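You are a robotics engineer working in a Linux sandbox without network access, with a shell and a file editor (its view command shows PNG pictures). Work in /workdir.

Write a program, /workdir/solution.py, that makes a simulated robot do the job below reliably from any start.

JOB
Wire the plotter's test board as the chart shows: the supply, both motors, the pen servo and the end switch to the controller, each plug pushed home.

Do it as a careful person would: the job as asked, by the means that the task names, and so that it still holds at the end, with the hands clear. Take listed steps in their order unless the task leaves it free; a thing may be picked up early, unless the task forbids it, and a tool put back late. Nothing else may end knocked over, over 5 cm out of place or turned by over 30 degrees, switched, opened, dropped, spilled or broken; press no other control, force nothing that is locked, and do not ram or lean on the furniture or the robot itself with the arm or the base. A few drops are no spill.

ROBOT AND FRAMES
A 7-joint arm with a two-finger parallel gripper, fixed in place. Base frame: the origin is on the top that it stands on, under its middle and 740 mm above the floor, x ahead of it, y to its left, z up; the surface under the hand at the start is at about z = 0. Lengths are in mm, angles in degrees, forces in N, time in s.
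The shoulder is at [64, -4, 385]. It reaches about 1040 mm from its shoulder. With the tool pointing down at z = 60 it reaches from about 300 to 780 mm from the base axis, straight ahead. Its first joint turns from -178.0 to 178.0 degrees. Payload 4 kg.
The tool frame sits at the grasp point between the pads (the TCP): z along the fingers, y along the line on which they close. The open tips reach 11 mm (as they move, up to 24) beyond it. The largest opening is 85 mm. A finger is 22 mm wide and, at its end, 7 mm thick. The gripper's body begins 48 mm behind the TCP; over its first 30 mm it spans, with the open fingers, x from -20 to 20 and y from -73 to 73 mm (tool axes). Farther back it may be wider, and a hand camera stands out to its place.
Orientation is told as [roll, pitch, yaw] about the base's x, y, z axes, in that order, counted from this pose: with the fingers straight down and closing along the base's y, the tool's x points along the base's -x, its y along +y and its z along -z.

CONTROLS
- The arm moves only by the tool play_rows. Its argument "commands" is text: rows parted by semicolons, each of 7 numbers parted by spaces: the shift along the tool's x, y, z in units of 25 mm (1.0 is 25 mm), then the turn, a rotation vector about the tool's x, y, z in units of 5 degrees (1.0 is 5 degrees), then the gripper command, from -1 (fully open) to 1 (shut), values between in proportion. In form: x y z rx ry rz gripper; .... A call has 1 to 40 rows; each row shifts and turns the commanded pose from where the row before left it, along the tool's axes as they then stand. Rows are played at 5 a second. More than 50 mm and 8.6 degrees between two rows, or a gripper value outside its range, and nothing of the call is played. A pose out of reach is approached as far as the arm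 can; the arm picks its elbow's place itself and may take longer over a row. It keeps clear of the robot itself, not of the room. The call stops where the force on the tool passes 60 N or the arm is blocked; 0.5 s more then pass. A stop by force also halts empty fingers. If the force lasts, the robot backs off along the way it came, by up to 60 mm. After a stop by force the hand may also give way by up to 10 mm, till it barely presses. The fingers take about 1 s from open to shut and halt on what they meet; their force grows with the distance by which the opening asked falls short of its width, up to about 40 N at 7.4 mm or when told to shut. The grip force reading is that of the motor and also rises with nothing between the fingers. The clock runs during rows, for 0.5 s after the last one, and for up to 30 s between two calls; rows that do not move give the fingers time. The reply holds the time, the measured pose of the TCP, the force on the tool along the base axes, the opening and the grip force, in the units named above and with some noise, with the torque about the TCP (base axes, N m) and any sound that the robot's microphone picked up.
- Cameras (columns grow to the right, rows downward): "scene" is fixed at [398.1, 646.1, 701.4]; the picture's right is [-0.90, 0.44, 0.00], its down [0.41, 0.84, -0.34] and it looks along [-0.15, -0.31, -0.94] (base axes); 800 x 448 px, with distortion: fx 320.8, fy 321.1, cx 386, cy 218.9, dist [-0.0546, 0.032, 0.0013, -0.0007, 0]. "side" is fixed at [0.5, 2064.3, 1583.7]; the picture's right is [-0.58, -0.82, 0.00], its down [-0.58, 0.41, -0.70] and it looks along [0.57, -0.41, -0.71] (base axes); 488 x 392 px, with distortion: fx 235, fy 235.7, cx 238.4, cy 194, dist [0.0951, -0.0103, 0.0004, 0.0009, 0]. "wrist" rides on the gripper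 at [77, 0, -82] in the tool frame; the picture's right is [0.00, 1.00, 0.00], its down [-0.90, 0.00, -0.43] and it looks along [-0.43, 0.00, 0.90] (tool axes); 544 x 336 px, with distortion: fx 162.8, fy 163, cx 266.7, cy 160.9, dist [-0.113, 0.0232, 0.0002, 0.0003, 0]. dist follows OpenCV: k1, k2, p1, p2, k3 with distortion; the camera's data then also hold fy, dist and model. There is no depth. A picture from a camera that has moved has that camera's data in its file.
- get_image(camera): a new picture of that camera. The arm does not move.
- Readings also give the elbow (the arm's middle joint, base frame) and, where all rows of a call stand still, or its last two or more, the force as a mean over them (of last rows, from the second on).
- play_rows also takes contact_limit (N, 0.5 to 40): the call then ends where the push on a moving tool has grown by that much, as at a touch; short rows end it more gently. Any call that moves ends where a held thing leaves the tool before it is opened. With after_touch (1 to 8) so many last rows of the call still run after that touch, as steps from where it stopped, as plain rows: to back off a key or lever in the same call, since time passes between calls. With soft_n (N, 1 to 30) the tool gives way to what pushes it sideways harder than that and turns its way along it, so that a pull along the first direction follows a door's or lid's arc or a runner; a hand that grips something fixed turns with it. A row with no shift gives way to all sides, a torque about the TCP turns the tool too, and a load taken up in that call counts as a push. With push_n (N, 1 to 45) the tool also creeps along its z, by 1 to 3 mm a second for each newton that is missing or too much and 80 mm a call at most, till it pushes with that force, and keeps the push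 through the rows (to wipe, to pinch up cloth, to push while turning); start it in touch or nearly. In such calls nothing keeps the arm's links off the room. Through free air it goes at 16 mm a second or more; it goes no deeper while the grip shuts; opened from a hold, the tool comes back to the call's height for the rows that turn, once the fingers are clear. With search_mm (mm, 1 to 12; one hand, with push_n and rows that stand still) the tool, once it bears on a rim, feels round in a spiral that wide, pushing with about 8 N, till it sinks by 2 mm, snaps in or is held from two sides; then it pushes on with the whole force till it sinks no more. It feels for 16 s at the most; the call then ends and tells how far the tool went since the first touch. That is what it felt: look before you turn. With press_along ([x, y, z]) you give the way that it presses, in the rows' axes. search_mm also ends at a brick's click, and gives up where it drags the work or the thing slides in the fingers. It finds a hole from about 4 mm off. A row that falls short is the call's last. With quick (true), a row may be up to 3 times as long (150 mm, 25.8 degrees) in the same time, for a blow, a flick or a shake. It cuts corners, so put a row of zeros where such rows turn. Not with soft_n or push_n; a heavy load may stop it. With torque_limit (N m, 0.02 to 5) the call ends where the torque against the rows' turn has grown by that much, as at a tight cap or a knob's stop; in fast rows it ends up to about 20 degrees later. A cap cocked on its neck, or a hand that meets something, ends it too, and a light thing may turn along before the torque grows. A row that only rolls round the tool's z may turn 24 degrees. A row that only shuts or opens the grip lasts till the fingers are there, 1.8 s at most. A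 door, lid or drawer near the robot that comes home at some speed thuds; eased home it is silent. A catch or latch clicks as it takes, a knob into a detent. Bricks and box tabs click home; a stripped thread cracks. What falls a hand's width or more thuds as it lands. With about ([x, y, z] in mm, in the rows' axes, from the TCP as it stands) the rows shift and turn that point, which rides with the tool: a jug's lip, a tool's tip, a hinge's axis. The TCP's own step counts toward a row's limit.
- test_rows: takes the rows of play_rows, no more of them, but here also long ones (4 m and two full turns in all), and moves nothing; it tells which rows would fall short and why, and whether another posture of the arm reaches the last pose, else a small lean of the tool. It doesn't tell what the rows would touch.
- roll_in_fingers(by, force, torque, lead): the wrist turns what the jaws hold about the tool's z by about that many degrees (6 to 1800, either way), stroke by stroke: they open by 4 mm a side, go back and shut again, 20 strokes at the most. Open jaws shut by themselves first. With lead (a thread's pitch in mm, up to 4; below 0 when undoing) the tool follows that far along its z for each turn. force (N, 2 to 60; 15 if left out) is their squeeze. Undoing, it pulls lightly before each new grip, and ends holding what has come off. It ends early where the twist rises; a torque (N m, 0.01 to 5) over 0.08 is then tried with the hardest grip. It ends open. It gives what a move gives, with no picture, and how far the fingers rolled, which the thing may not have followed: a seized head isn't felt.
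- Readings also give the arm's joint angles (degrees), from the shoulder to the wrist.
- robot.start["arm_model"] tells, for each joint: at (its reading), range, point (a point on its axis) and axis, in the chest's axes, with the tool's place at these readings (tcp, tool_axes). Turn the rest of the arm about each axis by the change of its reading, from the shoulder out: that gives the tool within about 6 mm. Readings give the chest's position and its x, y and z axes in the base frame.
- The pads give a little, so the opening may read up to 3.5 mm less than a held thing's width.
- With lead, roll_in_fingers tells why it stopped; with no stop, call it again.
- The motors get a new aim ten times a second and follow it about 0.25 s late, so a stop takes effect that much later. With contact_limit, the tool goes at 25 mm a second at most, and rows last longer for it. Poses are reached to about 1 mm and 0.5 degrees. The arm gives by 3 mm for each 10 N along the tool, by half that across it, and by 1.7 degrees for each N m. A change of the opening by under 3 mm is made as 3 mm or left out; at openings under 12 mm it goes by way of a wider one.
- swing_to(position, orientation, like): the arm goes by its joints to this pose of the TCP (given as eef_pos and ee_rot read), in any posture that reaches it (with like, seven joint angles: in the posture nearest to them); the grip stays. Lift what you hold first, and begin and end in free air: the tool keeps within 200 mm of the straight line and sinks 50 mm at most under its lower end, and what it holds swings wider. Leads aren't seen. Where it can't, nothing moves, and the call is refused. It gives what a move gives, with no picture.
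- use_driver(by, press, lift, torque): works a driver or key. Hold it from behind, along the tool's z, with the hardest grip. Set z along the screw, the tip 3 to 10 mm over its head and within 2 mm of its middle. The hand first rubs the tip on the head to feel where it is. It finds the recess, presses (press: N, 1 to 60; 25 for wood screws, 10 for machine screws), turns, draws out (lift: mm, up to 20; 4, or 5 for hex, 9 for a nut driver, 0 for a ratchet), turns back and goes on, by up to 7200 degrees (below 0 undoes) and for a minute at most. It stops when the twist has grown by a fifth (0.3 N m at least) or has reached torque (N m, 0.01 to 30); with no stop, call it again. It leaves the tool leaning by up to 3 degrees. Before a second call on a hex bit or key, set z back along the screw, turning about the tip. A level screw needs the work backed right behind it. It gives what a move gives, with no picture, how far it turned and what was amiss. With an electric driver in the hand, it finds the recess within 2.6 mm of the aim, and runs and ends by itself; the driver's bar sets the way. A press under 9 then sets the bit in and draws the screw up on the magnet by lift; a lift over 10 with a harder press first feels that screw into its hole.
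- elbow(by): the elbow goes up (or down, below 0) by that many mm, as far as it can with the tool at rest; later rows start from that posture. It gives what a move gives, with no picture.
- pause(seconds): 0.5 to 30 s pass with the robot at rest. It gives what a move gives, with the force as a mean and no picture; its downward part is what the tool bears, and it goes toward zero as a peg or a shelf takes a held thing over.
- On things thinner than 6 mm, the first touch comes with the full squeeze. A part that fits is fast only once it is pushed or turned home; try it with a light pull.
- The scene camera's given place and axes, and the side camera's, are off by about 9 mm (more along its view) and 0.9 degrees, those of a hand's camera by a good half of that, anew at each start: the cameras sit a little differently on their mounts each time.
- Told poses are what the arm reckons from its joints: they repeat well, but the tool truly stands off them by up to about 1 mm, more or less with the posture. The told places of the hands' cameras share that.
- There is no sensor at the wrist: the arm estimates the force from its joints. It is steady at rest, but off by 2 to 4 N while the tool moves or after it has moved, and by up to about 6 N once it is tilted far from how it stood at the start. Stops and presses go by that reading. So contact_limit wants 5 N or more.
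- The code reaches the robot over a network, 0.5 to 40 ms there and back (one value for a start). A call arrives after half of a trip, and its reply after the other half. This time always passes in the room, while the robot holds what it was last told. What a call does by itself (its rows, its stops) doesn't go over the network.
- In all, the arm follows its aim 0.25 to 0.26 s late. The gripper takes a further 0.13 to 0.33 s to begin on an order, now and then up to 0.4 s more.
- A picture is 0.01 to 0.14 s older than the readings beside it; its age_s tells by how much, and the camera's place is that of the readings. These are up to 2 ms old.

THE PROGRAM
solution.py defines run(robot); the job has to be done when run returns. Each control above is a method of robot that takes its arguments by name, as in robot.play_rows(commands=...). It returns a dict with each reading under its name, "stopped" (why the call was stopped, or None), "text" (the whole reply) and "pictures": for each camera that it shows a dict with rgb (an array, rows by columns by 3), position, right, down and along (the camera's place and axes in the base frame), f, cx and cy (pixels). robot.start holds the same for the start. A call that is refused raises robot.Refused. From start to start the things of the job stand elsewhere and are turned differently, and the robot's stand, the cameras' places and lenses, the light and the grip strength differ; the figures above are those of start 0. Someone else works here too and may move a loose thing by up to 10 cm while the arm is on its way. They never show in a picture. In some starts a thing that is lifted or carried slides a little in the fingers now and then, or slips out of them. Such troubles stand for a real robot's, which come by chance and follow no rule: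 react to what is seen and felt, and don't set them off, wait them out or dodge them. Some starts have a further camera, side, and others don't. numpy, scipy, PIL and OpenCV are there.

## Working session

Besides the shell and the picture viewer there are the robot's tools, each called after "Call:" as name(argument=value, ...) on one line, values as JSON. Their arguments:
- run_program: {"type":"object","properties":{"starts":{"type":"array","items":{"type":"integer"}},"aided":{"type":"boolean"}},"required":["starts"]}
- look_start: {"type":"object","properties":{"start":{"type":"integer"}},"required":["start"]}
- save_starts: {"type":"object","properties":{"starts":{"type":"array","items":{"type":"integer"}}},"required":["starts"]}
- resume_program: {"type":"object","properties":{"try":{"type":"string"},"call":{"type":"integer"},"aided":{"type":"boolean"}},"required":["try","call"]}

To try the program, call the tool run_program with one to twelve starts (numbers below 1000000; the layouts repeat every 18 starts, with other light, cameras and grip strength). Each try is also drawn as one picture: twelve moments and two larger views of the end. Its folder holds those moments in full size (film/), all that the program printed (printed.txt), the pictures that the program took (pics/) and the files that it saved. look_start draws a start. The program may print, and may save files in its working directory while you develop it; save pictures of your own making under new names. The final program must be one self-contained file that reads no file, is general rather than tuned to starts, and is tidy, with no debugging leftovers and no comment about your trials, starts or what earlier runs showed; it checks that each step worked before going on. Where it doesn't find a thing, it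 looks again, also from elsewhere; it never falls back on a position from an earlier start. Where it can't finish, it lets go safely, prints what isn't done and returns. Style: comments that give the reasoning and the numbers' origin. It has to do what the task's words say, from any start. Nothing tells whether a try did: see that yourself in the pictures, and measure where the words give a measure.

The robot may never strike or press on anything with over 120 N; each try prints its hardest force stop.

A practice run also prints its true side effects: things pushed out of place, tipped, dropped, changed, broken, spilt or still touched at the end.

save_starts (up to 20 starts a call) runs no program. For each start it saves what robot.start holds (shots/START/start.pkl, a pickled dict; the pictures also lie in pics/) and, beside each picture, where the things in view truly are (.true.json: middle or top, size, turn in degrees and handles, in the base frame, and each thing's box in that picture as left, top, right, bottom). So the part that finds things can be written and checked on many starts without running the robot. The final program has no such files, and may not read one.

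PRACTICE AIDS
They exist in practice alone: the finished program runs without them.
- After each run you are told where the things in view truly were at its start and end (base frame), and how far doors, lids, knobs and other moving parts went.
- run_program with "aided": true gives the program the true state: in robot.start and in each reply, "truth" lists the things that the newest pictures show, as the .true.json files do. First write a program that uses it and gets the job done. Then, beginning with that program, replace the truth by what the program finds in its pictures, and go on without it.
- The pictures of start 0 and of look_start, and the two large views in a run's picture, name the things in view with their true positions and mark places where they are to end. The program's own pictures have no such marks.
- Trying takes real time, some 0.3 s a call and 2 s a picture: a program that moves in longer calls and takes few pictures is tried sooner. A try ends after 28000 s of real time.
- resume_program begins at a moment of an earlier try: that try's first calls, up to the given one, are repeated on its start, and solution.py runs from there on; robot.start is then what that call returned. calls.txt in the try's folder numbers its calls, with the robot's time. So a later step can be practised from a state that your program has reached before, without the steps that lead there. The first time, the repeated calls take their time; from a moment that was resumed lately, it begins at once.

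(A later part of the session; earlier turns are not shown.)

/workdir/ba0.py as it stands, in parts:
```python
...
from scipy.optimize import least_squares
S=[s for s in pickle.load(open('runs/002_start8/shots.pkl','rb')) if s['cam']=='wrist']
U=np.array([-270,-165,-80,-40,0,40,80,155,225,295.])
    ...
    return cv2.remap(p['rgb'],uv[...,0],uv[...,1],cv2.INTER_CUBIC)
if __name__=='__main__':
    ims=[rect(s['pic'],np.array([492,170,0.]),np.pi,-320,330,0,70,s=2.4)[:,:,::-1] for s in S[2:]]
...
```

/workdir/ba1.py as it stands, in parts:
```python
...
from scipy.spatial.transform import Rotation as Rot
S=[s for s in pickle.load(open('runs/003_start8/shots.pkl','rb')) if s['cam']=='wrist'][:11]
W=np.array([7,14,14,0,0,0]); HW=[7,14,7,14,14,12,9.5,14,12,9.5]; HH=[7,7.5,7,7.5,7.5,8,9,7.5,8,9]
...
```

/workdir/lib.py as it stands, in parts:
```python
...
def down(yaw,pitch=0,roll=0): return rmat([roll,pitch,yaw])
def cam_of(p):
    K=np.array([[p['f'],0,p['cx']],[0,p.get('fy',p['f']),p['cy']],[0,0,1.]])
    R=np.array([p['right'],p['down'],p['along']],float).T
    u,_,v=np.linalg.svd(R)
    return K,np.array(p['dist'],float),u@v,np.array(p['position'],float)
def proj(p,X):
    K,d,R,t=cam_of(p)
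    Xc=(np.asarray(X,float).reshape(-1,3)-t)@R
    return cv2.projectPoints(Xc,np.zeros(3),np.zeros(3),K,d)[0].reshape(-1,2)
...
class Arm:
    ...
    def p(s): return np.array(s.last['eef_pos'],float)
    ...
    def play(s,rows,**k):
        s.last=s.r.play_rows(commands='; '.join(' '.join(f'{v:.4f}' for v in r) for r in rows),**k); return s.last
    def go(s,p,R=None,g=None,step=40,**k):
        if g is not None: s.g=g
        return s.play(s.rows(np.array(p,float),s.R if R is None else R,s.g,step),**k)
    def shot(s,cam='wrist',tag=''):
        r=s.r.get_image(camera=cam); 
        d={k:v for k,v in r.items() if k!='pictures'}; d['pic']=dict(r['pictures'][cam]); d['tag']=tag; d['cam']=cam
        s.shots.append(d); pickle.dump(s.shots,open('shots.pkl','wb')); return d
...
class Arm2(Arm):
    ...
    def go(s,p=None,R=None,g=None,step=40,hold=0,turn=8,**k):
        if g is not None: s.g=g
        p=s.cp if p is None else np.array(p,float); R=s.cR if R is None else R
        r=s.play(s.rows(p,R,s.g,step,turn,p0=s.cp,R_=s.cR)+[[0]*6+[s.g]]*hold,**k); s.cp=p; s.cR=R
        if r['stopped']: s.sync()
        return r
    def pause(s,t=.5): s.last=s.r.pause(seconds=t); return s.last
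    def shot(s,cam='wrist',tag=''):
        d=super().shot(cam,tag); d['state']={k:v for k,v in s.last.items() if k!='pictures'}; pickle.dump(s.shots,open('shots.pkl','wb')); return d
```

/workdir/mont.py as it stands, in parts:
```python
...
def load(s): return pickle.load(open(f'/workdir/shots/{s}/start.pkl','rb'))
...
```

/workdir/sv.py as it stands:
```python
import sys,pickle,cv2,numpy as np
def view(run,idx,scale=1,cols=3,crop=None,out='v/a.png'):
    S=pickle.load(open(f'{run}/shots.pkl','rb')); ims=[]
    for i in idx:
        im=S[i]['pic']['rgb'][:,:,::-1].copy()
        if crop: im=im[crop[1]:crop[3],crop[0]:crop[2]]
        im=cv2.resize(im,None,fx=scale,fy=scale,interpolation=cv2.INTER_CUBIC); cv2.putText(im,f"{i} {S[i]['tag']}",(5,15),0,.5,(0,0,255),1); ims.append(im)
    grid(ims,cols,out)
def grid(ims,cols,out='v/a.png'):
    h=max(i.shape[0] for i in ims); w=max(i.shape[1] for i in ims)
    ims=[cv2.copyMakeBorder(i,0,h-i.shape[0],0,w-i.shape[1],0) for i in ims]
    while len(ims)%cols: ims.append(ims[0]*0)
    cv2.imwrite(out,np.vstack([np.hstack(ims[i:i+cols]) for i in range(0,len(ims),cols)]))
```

```bash
cd /workdir; cut -c1-130 runs/004_start8/printed.txt | head -62; python3 -c "
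from sv import *
S=pickle.load(open('runs/004_start8/shots.pkl','rb'))
def c(i,x,y,w=80,h=100,s=6): return cv2.resize(S[i]['pic']['rgb'][y:y+h,x:x+w,::-1],None,fx=s,fy=s,interpolation=cv2.INTER_CUBIC)
grid([c(i,228,160) for i in range(len(S))],3)
"
```

```text
--- 4 0 [423.9, 211.8, 60.7] [0.1, 0.0, -89.9] [-1.21, 0.15, -1.34] [0.13, -0.38, -0.11] 16.0  
207.0 [424.0, 206.7, 61.6] [0.1, 0.0, -89.9] [-0.56, 0.34, -0.81] [0.08, -0.11, -0.42] 16.0  
205.5 [424.1, 205.9, 61.5] [0.1, 0.0, -89.9] [0.29, 1.9, -1.74] [0.05, 0.07, -0.26] 16.0  
204.0 [424.0, 205.8, 61.6] [0.1, 0.2, -89.8] [0.02, 4.77, -1.89] [0.1, 0.07, -0.25] 16.0  
202.5 [424.0, 205.8, 61.6] [0.1, 0.3, -89.8] [0.04, 6.22, -2.24] [0.14, 0.07, -0.25] 16.0  
201.0 [424.0, 205.7, 61.7] [0.2, 0.5, -89.6] [0.0, 9.07, -2.72] [0.18, 0.1, -0.26] 16.0  
199.5 [423.9, 205.7, 61.8] [0.2, 0.6, -89.5] [-0.03, 10.59, -3.08] [0.22, 0.08, -0.25] 16.0  
198.0 [423.8, 205.6, 61.8] [0.4, 0.8, -89.4] [0.93, 12.92, -2.18] [0.23, 0.15, -0.13] 16.0  
196.5 [423.9, 205.6, 61.8] [0.1, 0.8, -89.3] [-0.28, 14.41, -2.16] [0.32, 0.19, -0.18] 16.0  
198.5 [423.9, 205.7, 61.8] [0.1, 0.7, -89.4] [-0.86, 12.99, -1.75] [0.28, 0.18, -0.17] 16.0  
200.5 [424.0, 205.7, 61.7] [0.1, 0.5, -89.5] [-0.7, 10.03, -1.28] [0.22, 0.19, -0.19] 16.0  
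202.5 [424.1, 205.8, 61.7] [0.0, 0.3, -89.6] [-0.13, 7.34, -2.92] [0.23, 0.19, -0.18] 16.0  
204.5 [424.1, 205.8, 61.6] [0.0, 0.1, -89.7] [0.06, 4.64, -2.52] [0.17, 0.17, -0.18] 16.0  
206.5 [424.2, 205.9, 61.5] [-0.1, -0.1, -89.9] [0.43, 1.74, -1.89] [0.11, 0.17, -0.18] 16.0  
--- 2.5 0 [422.4, 212.1, 61.3] [-0.1, -0.1, -89.8] [0.44, 0.46, -0.12] [0.3, -0.2, -0.25] 16.0  
207.0 [422.4, 206.6, 61.1] [-0.1, -0.1, -89.9] [-0.41, 1.96, 0.81] [-0.13, 0.0, -0.26] 16.0  
205.5 [422.7, 205.7, 61.0] [-0.1, -0.1, -89.8] [-1.18, 3.39, 0.44] [-0.11, -0.02, -0.14] 16.0  
204.0 [422.7, 205.6, 61.1] [0.0, 0.1, -89.8] [-1.48, 6.28, 0.34] [-0.07, 0.01, -0.13] 16.0  
202.5 [422.6, 205.6, 61.1] [0.0, 0.2, -89.7] [-1.52, 7.76, 0.02] [-0.05, -0.01, -0.14] 16.0  
201.0 [422.6, 205.5, 61.2] [0.0, 0.4, -89.5] [-1.62, 10.62, -0.44] [0.02, 0.02, -0.13] 16.0  
199.5 [422.6, 205.5, 61.3] [0.0, 0.5, -89.5] [-1.62, 12.13, -0.82] [0.05, 0.01, -0.12] 16.0  
198.0 [422.5, 205.4, 61.4] [0.1, 0.7, -89.3] [-1.85, 15.02, -1.26] [0.11, 0.01, -0.12] 16.0  
200.0 [422.6, 205.5, 61.3] [0.0, 0.6, -89.5] [-1.43, 12.25, -1.08] [0.06, 0.01, -0.12] 16.0  
202.0 [422.6, 205.6, 61.3] [0.0, 0.3, -89.6] [-1.35, 9.48, -0.56] [0.0, -0.01, -0.13] 16.0  
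204.0 [422.7, 205.6, 61.2] [0.0, 0.1, -89.7] [-1.27, 6.61, -0.04] [-0.06, -0.01, -0.14] 16.0  
206.0 [422.7, 205.7, 61.1] [-0.1, -0.1, -89.8] [-0.43, 3.92, 0.54] [-0.25, 0.09, -0.19] 16.0  
--- 0 2.5 [419.8, 211.7, 63.3] [-0.1, -0.1, -89.8] [-1.06, -0.07, -0.69] [0.45, -0.38, -0.03] 16.0  
207.0 [419.6, 206.8, 64.0] [-0.1, -0.1, -89.8] [0.26, 0.44, -0.06] [-0.05, -0.03, -0.28] 16.0  
205.5 [419.7, 205.7, 63.7] [-0.1, -0.1, -89.8] [-0.05, 1.52, 0.33] [0.04, 0.03, -0.29] 16.0  
204.0 [419.7, 205.6, 63.7] [0.0, 0.1, -89.8] [-0.51, 4.52, 0.2] [0.09, 0.03, -0.31] 16.0  
202.5 [419.6, 205.6, 63.8] [0.0, 0.3, -89.7] [-0.83, 7.12, -0.22] [0.16, 0.04, -0.31] 16.0  
201.0 [419.6, 205.5, 63.9] [0.0, 0.4, -89.7] [-1.0, 8.89, -0.68] [0.19, 0.06, -0.32] 16.0  
199.5 [419.6, 205.5, 64.0] [0.0, 0.6, -89.7] [-1.13, 10.37, -0.96] [0.22, 0.06, -0.32] 16.0  
198.0 [419.6, 205.5, 64.1] [0.1, 0.8, -89.6] [-1.46, 13.13, -1.39] [0.27, 0.04, -0.34] 16.0  
196.5 [419.6, 205.4, 64.1] [0.1, 0.9, -89.5] [-1.65, 14.64, -1.76] [0.28, 0.05, -0.35] 16.0  
198.5 [419.7, 205.4, 64.2] [0.1, 0.8, -89.6] [-1.36, 13.28, -1.74] [0.27, 0.06, -0.34] 16.0  
200.5 [419.7, 205.5, 64.1] [0.0, 0.6, -89.7] [-1.0, 10.42, -1.27] [0.23, 0.05, -0.33] 16.0  
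202.5 [419.8, 205.6, 64.0] [0.0, 0.4, -89.7] [-0.71, 7.55, -0.7] [0.17, 0.04, -0.32] 16.0  
204.5 [419.8, 205.6, 64.0] [0.0, 0.1, -89.8] [-0.4, 4.68, -0.17] [0.11, 0.05, -0.3] 16.0  
206.5 [419.9, 205.7, 63.9] [-0.1, -0.1, -89.9] [0.04, 1.69, 0.43] [0.04, 0.03, -0.29] 16.0  
--- 1.5 0 [421.2, 211.8, 61.1] [-0.1, -0.1, -89.8] [-0.83, 0.43, -0.57] [-0.07, -0.44, -0.24] 16.0  
207.0 [421.5, 206.8, 61.2] [-0.1, -0.1, -89.9] [0.04, 1.32, 0.23] [-0.03, -0.14, -0.14] 16.0  
205.5 [420.9, 205.8, 60.8] [-0.1, 0.0, -89.9] [-0.28, 2.51, -0.52] [0.25, 0.05, -0.38] 16.0  
204.0 [420.7, 205.2, 61.0] [-0.1, 0.1, -89.8] [0.18, 3.54, -0.45] [0.06, -0.01, -0.28] 16.0  
202.5 [420.9, 204.5, 60.8] [-0.2, 0.1, -89.8] [-1.46, 4.8, -0.15] [0.07, 0.02, -0.28] 16.0  
201.0 [420.8, 204.1, 60.9] [0.0, 0.3, -89.7] [0.51, 6.0, -1.16] [0.21, 0.08, -0.19] 16.0  
199.5 [420.6, 203.9, 60.9] [0.0, 0.4, -89.6] [0.35, 7.56, -1.72] [0.24, 0.06, -0.19] 16.0  
198.0 [420.6, 203.6, 61.0] [0.0, 0.5, -89.6] [0.55, 9.02, -1.88] [0.36, 0.06, -0.21] 16.0  
196.5 [420.9, 202.5, 61.2] [0.0, 0.6, -89.5] [-1.18, 8.89, -1.48] [0.35, -0.22, -0.29] 16.0  
195.0 [420.6, 201.9, 61.3] [0.0, 0.7, -89.5] [-1.61, 11.12, -1.9] [0.4, -0.21, -0.33] 16.0  
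193.5 [420.6, 201.5, 61.3] [0.1, 0.9, -89.4] [-1.5, 12.84, -1.83] [0.4, -0.03, -0.41] 16.0  
195.5 [420.6, 201.6, 61.2] [0.0, 0.7, -89.5] [-0.92, 10.65, -1.81] [0.38, -0.04, -0.41] 16.0  
197.5 [420.7, 201.6, 61.1] [-0.1, 0.4, -89.6] [-2.16, 7.92, -1.02] [0.31, -0.04, -0.52] 16.0  
199.5 [420.8, 201.7, 61.1] [-0.1, 0.2, -89.7] [-1.93, 5.02, -0.46] [0.23, -0.04, -0.51] 16.0  
201.5 [420.8, 201.8, 61.0] [-0.2, 0.0, -89.8] [-1.71, 2.21, 0.08] [0.17, -0.04, -0.51] 16.0  
203.5 [420.9, 202.8, 60.9] [-0.2, -0.2, -89.9] [-1.82, 0.23, 0.56] [0.19, 0.05, -0.39] 16.0  
205.5 [420.9, 205.4, 60.8] [-0.2, -0.1, -89.9] [-2.06, 0.97, -0.06] [0.12, -0.16, -0.31] 16.0  
207.5 [421.2, 207.0, 60.9] [0.0, -0.1, -89.8] [-0.63, 0.04, -0.1] [0.31, -0.33, -0.13] 16.0  
--- 0 0 [419.9, 211.8, 60.6] [-0.1, -0.1, -89.8] [0.5, 0.67, -0.33] [0.02, -0.1, -0.25] 16.0  
207.0 [420.2, 206.9, 60.7] [0.1, 0.0, -89.8] [1.31, 0.49, -0.94] [0.28, -0.09, -0.23] 16.0  
205.5 [420.5, 205.9, 60.9] [0.0, 0.0, -89.8] [1.2, 0.78, -1.49] [0.37, -0.01, -0.16] 16.0  
204.0 [420.4, 205.4, 60.7] [0.1, 0.1, -89.7] [1.85, 2.59, -1.78] [0.36, -0.02, -0.18] 16.0  
```

View /workdir/v/a.png

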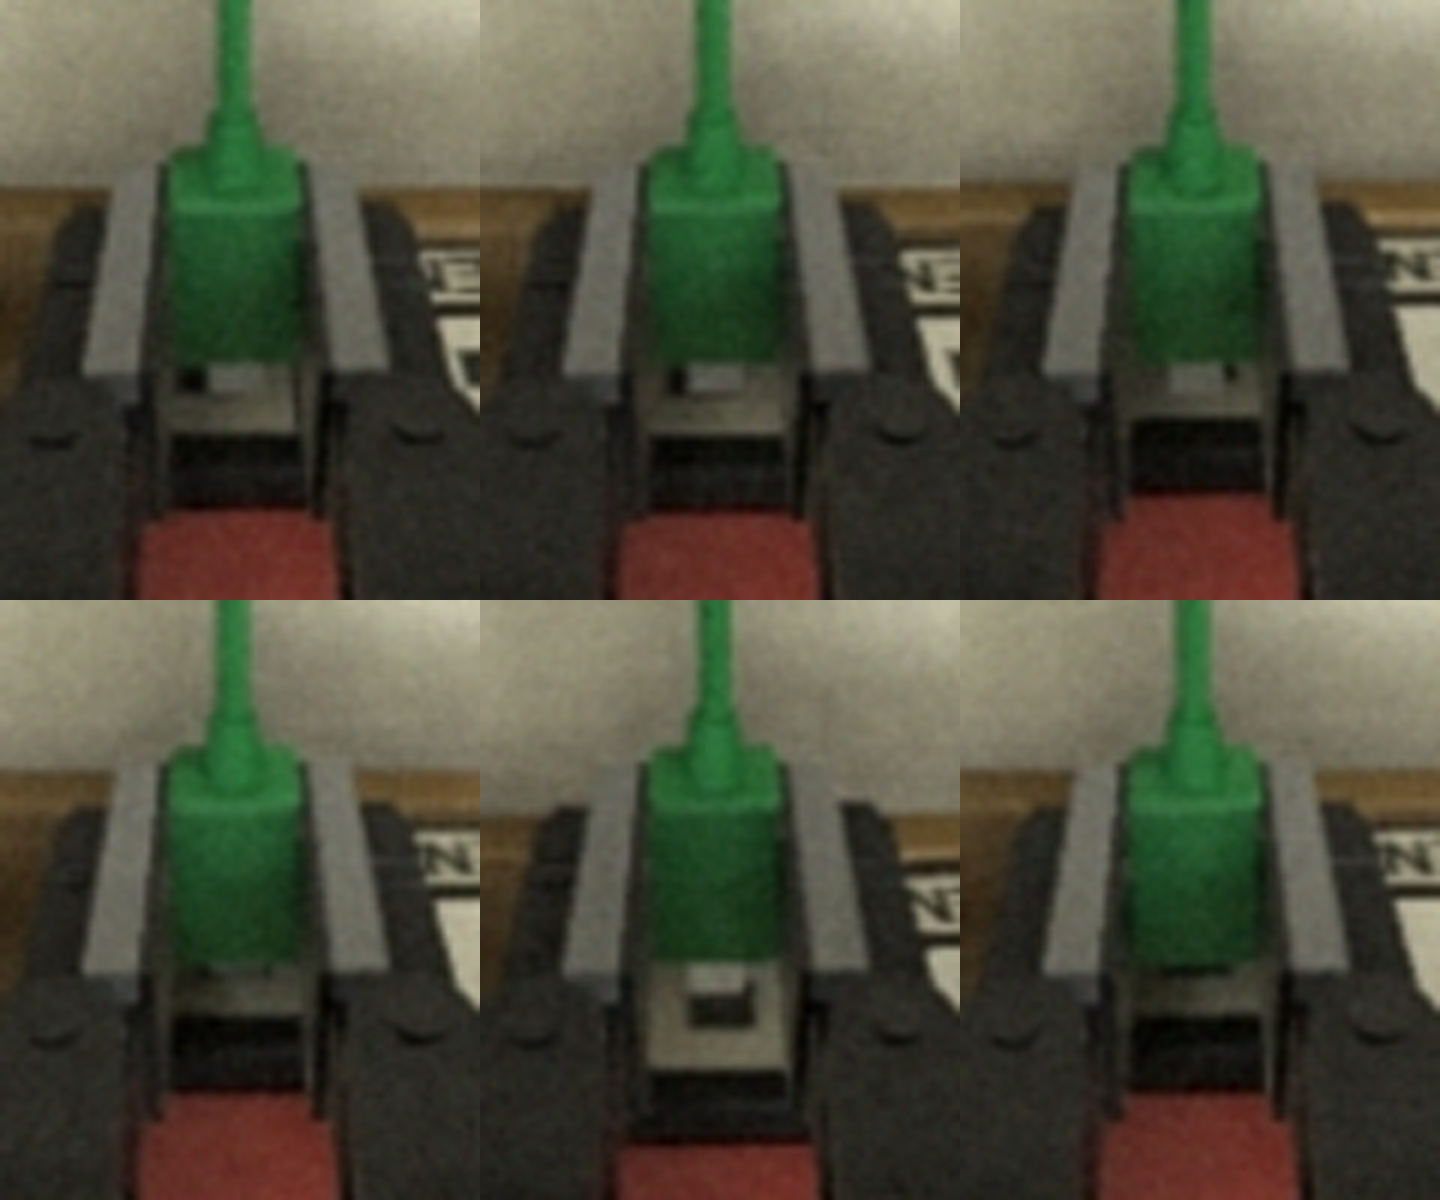

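```bash
cd /workdir; cat >> lib.py <<'E'
def P(r,t=''):
    f=r.get('mean force',r['force'])
    print(t,r['time'],r['eef_pos'],r['ee_rot'],f,r['torque'],r['gripper_width'],(r['stopped'] or '')[:150],{k:v for k,v in r.items() if k not in ('stopped', 'text', 'time', 'eef_pos', 'ee_rot', 'force', 'torque', 'gripper_width', 'grasp_force', 'joint angles', 'elbow', "joints allow a turn about the tool's z of", 'chest position', 'chest axes', 'pictures','mean force')} or '')
E
cat > solution.py <<'E'
import sys,time; sys.path.insert(0,'/workdir')
from lib import *
def run(robot):
    a=Arm2(robot); a.g=1
    P(a.go([420.5,212,61.0],down(-90),hold=3))
    for y in np.arange(205,170,-2.5):
        r=a.go([420.5,y,61.],hold=2); P(r,y)
        if r['force'][1]>32: break
    a.shot(tag='in')
    for y in np.arange(y+4,240,4):
        r=a.go([420.5,y,61.],hold=2); P(r,y)
        if r['eef_pos'][1]>208: break
    P(a.go([422.5,208,62.5],hold=2),'search')
    r=a.play([[0,0,0,0,0,0,1]]*10,push_n=25,search_mm=5,press_along=[-1,0,0]); P(r); print(r['text'])
    a.shot(tag='in')
    P(a.pause(1))
    P(a.play([[0,0,0,0,0,0,1]]*3))
    P(a.play([[0,0,0,0,0,0,1]]*6,soft_n=2))
E
```

```text
(no output)
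```

Call:
resume_program(try="runs/003_start8", call=74)

```text
start 8: the program ran to its end; ended at 124 s after 31 calls; force stops 0; side effects: tb green lead b is still touched; picture: runs/005_start8/film.png
truly, at the start (base frame, mm): black lead middle [299.0, 375.0, 3.0]; black plug middle [375.0, 305.0, 7.0], turned -153.0 degrees; black plug middle [327.0, 264.0, 7.0], turned -156.0 degrees; red lead middle [728.0, 403.0, 3.0]; red plug middle [776.0, 300.0, 7.0], turned -164.0 degrees; red plug middle [725.0, 304.0, 7.0], turned -163.0 degrees; blue lead middle [262.0, 378.0, 5.0]; blue plug middle [268.0, 272.0, 7.0], turned 166.0 degrees; blue plug middle [213.0, 282.0, 7.0], turned 167.0 degrees; orange lead middle [639.0, 340.0, 3.0]; orange plug middle [664.0, 237.0, 7.0], turned 180.0 degrees; orange plug middle [603.0, 237.0, 7.0], turned 175.0 degrees; green lead middle [559.0, 341.0, 3.0]; green plug middle [566.0, 233.0, 7.0], turned 167.0 degrees; green plug middle [508.0, 246.0, 7.0], turned 167.0 degrees; wiring chart middle [463.0, -50.0, 133.0], turned -179.0 degrees
truly, at the end (base frame, mm): black lead middle [299.0, 375.0, 3.0]; black plug middle [375.0, 305.0, 7.0], turned -153.0 degrees; black plug middle [327.0, 264.0, 7.0], turned -156.0 degrees; red lead middle [728.0, 403.0, 3.0]; red plug middle [776.0, 300.0, 7.0], turned -164.0 degrees; red plug middle [725.0, 304.0, 7.0], turned -163.0 degrees; blue lead middle [262.0, 378.0, 5.0]; blue plug middle [268.0, 272.0, 7.0], turned 166.0 degrees; blue plug middle [213.0, 282.0, 7.0], turned 167.0 degrees; orange lead middle [639.0, 340.0, 3.0]; orange plug middle [664.0, 237.0, 7.0], turned 180.0 degrees; orange plug middle [603.0, 237.0, 7.0], turned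 175.0 degrees; green lead middle [466.0, 307.0, 13.0]; green plug middle [566.0, 231.0, 7.0], turned -147.0 degrees; green plug middle [420.0, 196.0, 42.0], turned -180.0 degrees; wiring chart middle [463.0, -50.0, 133.0], turned -179.0 degrees
, -0.42] 16.0  
175.0 100.3 [420.4, 194.2, 61.3] [0.6, 1.6, -89.4] [-2.73, 30.41, -4.63] [0.5, -0.19, -0.52] 16.0  
172.5 101.4 [420.4, 194.2, 61.3] [0.7, 1.7, -89.4] [-2.93, 33.92, -5.39] [0.49, -0.08, -0.55] 16.0  
176.5 102.5 [420.4, 194.3, 61.2] [0.6, 1.5, -89.4] [-2.14, 28.39, -4.7] [0.53, -0.17, -0.49] 16.0  
180.5 103.6 [420.5, 194.3, 61.2] [0.5, 1.3, -89.5] [-1.01, 22.64, -3.85] [0.55, -0.14, -0.42] 16.0  
184.5 104.7 [420.6, 194.4, 61.1] [0.3, 1.1, -89.5] [-0.02, 16.89, -2.86] [0.56, -0.09, -0.33] 16.0  
188.5 105.8 [420.7, 194.5, 61.0] [0.1, 0.8, -89.6] [-1.12, 12.27, -1.45] [0.49, -0.05, -0.2] 16.0  
192.5 107.0 [420.8, 194.7, 60.9] [0.0, 0.3, -89.7] [-0.59, 7.68, -0.44] [0.13, -0.1, -0.16] 16.0  
196.5 108.0 [420.8, 195.1, 60.7] [0.0, -0.2, -89.9] [-0.32, 1.73, 0.32] [-0.12, -0.23, -0.21] 16.0  
200.5 109.2 [420.8, 195.6, 60.7] [-0.1, -0.7, -90.1] [-0.54, -4.17, 0.95] [-0.26, -0.37, -0.26] 16.0  
204.5 110.3 [420.3, 204.4, 60.6] [0.0, -0.2, -89.9] [-0.07, -0.93, 0.3] [0.23, -0.3, 0.01] 16.0  {'heard': 'pop'}
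208.5 111.4 [420.1, 208.4, 60.5] [0.0, -0.2, -89.9] [0.93, 1.44, -0.69] [0.14, 0.01, -0.11] 16.0  
search 112.5 [422.2, 207.4, 62.3] [0.0, -0.2, -89.9] [0.68, 1.14, -0.11] [0.01, -0.13, -0.26] 16.0  
 119.5 [420.9, 198.6, 60.9] [-0.7, 0.7, -89.7] [-1.82, 8.36, -1.13] [0.24, 0.07, -0.4] 16.0 stopped in row 10: it sank and bears again, or is held from two sides; the commanded pose is now the measured one {'the tool went since the first touch': [0.1, -2.9, -0.1], 'stopped in row 10': 'it sank and bears again, or is held from two sides; the commanded pose is now the measured one'}
time: 119.5
eef_pos: [420.9, 198.6, 60.9]
ee_rot: [-0.7, 0.7, -89.7]
force: [0.0, 2.3, 0.7]
mean force: [-1.82, 8.36, -1.13]
torque: [0.24, 0.07, -0.4]
gripper_width: 16.0
grasp_force: 22.7
joint angles: [18.7, 49.0, -13.3, 112.9, 25.7, 21.1, 38.5]
elbow: [362.0, 95.9, 661.9]
joints allow a turn about the tool's z of: [300.0, -180.0]
the tool went since the first touch: [0.1, -2.9, -0.1]
chest position: [-0.2, -0.1, 384.8]
chest axes: [[1.0, 0.0, 0.0], [0.0, 1.0, 0.0], [0.0, 0.0, 1.0]]
stopped in row 10: it sank and bears again, or is held from two sides; the commanded pose is now the measured one
 121.0 [420.9, 198.6, 60.9] [-0.7, 0.7, -89.7] [0.09, 2.15, 0.73] [0.25, 0.06, -0.4] 16.0  
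 122.1 [420.9, 198.6, 60.9] [-0.7, 0.7, -89.7] [0.19, 2.09, 0.77] [0.24, 0.06, -0.4] 16.0  
 123.8 [420.9, 198.6, 60.9] [-0.7, 0.7, -89.7] [0.2, 2.09, 0.77] [0.26, 0.06, -0.4] 16.0
```

```bash
cd /workdir; cut -c1-230 runs/005_start8/printed.txt | head -24
```

```text
 85.9 [420.6, 212.0, 60.4] [0.1, 0.0, -89.9] [-1.35, 0.04, -1.55] [0.12, -0.34, -0.2] 16.0  
205.0 87.0 [420.6, 205.8, 60.8] [0.1, 0.0, -89.9] [0.32, 2.13, 0.92] [0.14, -0.07, -0.4] 16.0  
202.5 88.2 [420.6, 204.5, 60.9] [0.1, 0.2, -89.8] [0.08, 5.46, -0.77] [0.17, 0.01, -0.37] 16.0  
200.0 89.3 [420.6, 203.8, 61.0] [0.3, 0.5, -89.7] [0.67, 7.8, -0.97] [0.45, -0.07, -0.29] 16.0  
197.5 90.4 [420.6, 203.5, 61.0] [0.3, 0.7, -89.6] [0.48, 9.72, -1.14] [0.45, -0.04, -0.28] 16.0  
195.0 91.5 [420.5, 201.9, 61.1] [0.3, 0.9, -89.5] [-0.89, 11.78, -2.72] [0.41, -0.3, -0.34] 16.0  
192.5 92.6 [420.7, 197.7, 61.0] [0.3, 0.6, -89.7] [-0.95, 10.88, -1.84] [0.39, -0.4, -0.29] 16.0  {'heard': 'snap'}
190.0 93.7 [420.7, 197.7, 61.0] [0.3, 0.8, -89.6] [-1.2, 12.96, -1.8] [0.42, -0.4, -0.32] 16.0  
187.5 94.8 [420.6, 197.6, 61.1] [0.4, 1.0, -89.5] [-1.39, 16.12, -2.38] [0.45, -0.38, -0.34] 16.0  
185.0 95.9 [420.6, 197.5, 61.2] [0.4, 1.3, -89.4] [-1.59, 20.67, -3.15] [0.44, -0.33, -0.38] 16.0  
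182.5 97.0 [420.6, 197.5, 61.2] [0.3, 1.3, -89.3] [-2.42, 23.45, -1.63] [0.47, -0.31, -0.41] 16.0  
180.0 98.1 [420.6, 197.3, 61.2] [0.4, 1.6, -89.2] [-2.87, 27.53, -2.16] [0.56, -0.29, -0.4] 16.0  
177.5 99.2 [420.6, 196.7, 61.0] [0.4, 1.8, -89.1] [-3.1, 29.07, -2.44] [0.61, -0.22, -0.42] 16.0  
175.0 100.3 [420.4, 194.2, 61.3] [0.6, 1.6, -89.4] [-2.73, 30.41, -4.63] [0.5, -0.19, -0.52] 16.0  
172.5 101.4 [420.4, 194.2, 61.3] [0.7, 1.7, -89.4] [-2.93, 33.92, -5.39] [0.49, -0.08, -0.55] 16.0  
176.5 102.5 [420.4, 194.3, 61.2] [0.6, 1.5, -89.4] [-2.14, 28.39, -4.7] [0.53, -0.17, -0.49] 16.0  
180.5 103.6 [420.5, 194.3, 61.2] [0.5, 1.3, -89.5] [-1.01, 22.64, -3.85] [0.55, -0.14, -0.42] 16.0  
184.5 104.7 [420.6, 194.4, 61.1] [0.3, 1.1, -89.5] [-0.02, 16.89, -2.86] [0.56, -0.09, -0.33] 16.0  
188.5 105.8 [420.7, 194.5, 61.0] [0.1, 0.8, -89.6] [-1.12, 12.27, -1.45] [0.49, -0.05, -0.2] 16.0  
192.5 107.0 [420.8, 194.7, 60.9] [0.0, 0.3, -89.7] [-0.59, 7.68, -0.44] [0.13, -0.1, -0.16] 16.0  
196.5 108.0 [420.8, 195.1, 60.7] [0.0, -0.2, -89.9] [-0.32, 1.73, 0.32] [-0.12, -0.23, -0.21] 16.0  
200.5 109.2 [420.8, 195.6, 60.7] [-0.1, -0.7, -90.1] [-0.54, -4.17, 0.95] [-0.26, -0.37, -0.26] 16.0  
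204.5 110.3 [420.3, 204.4, 60.6] [0.0, -0.2, -89.9] [-0.07, -0.93, 0.3] [0.23, -0.3, 0.01] 16.0  {'heard': 'pop'}
208.5 111.4 [420.1, 208.4, 60.5] [0.0, -0.2, -89.9] [0.93, 1.44, -0.69] [0.14, 0.01, -0.11] 16.0  
```

```bash
cd /workdir; cat > meas.py <<'E'
from lib import *
from sv import grid
from scipy.spatial.transform import Rotation as Rot
c,X=pickle.load(open('ba8.pkl','rb'))
def corr(p,c):
    K,d,R,t=cam_of(p); R2=R@Rot.from_rotvec(c[3:6]/1000).as_matrix(); q=dict(p)
    q['position']=t+R@c[:3]; q['right'],q['down'],q['along']=R2.T; return q
S=[corr(s['pic'],c) for s in pickle.load(open('runs/003_start8/shots.pkl','rb')) if s['cam']=='wrist']
S2=[corr(s['pic'],c) for s in pickle.load(open('runs/002_start8/shots.pkl','rb')) if s['cam']=='wrist']
def W(u,v,z): return np.stack(np.broadcast_arrays(500.1-u,183.05+v,z),-1)
def top(p,z,s=2.3):
    uu,vv=np.meshgrid(np.arange(-330,350,1/s),np.arange(-120,30,1/s)); uv=proj(p,W(uu,vv,z)).reshape(*uu.shape,2).astype(np.float32)
    im=cv2.remap(p['rgb'][:,:,::-1],uv[...,0],uv[...,1],cv2.INTER_CUBIC)
    for u in range(-300,350,50): cv2.putText(im,str(u),(int((u+330)*s),12),0,.4,(255,0,0)); cv2.line(im,(int((u+330)*s),0),(int((u+330)*s),400),(255,255,0),1)
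    for v in range(-100,30,20): cv2.putText(im,str(v),(0,int((v+120)*s)),0,.4,(255,0,0)); im[int((v+120)*s),::4]=(255,255,0)
    return im
def front(p,v,s=2.3):
    uu,zz=np.meshgrid(np.arange(-330,350,1/s),np.arange(100,-5,-1/s)); uv=proj(p,W(uu,v,zz)).reshape(*uu.shape,2).astype(np.float32)
    im=cv2.remap(p['rgb'][:,:,::-1],uv[...,0],uv[...,1],cv2.INTER_CUBIC)
    for z in range(0,100,20): cv2.putText(im,str(z),(0,int((100-z)*s)),0,.4,(255,0,0)); im[int((100-z)*s),::4]=(255,255,0)
    return im
if __name__=='__main__':
    cv2.imwrite('v/a.png',np.vstack([top(S2[0],63),top(S[0],12),front(S[4],0),front(S[5],0)]))
E
python3 meas.py
```

```text
(no output)
```

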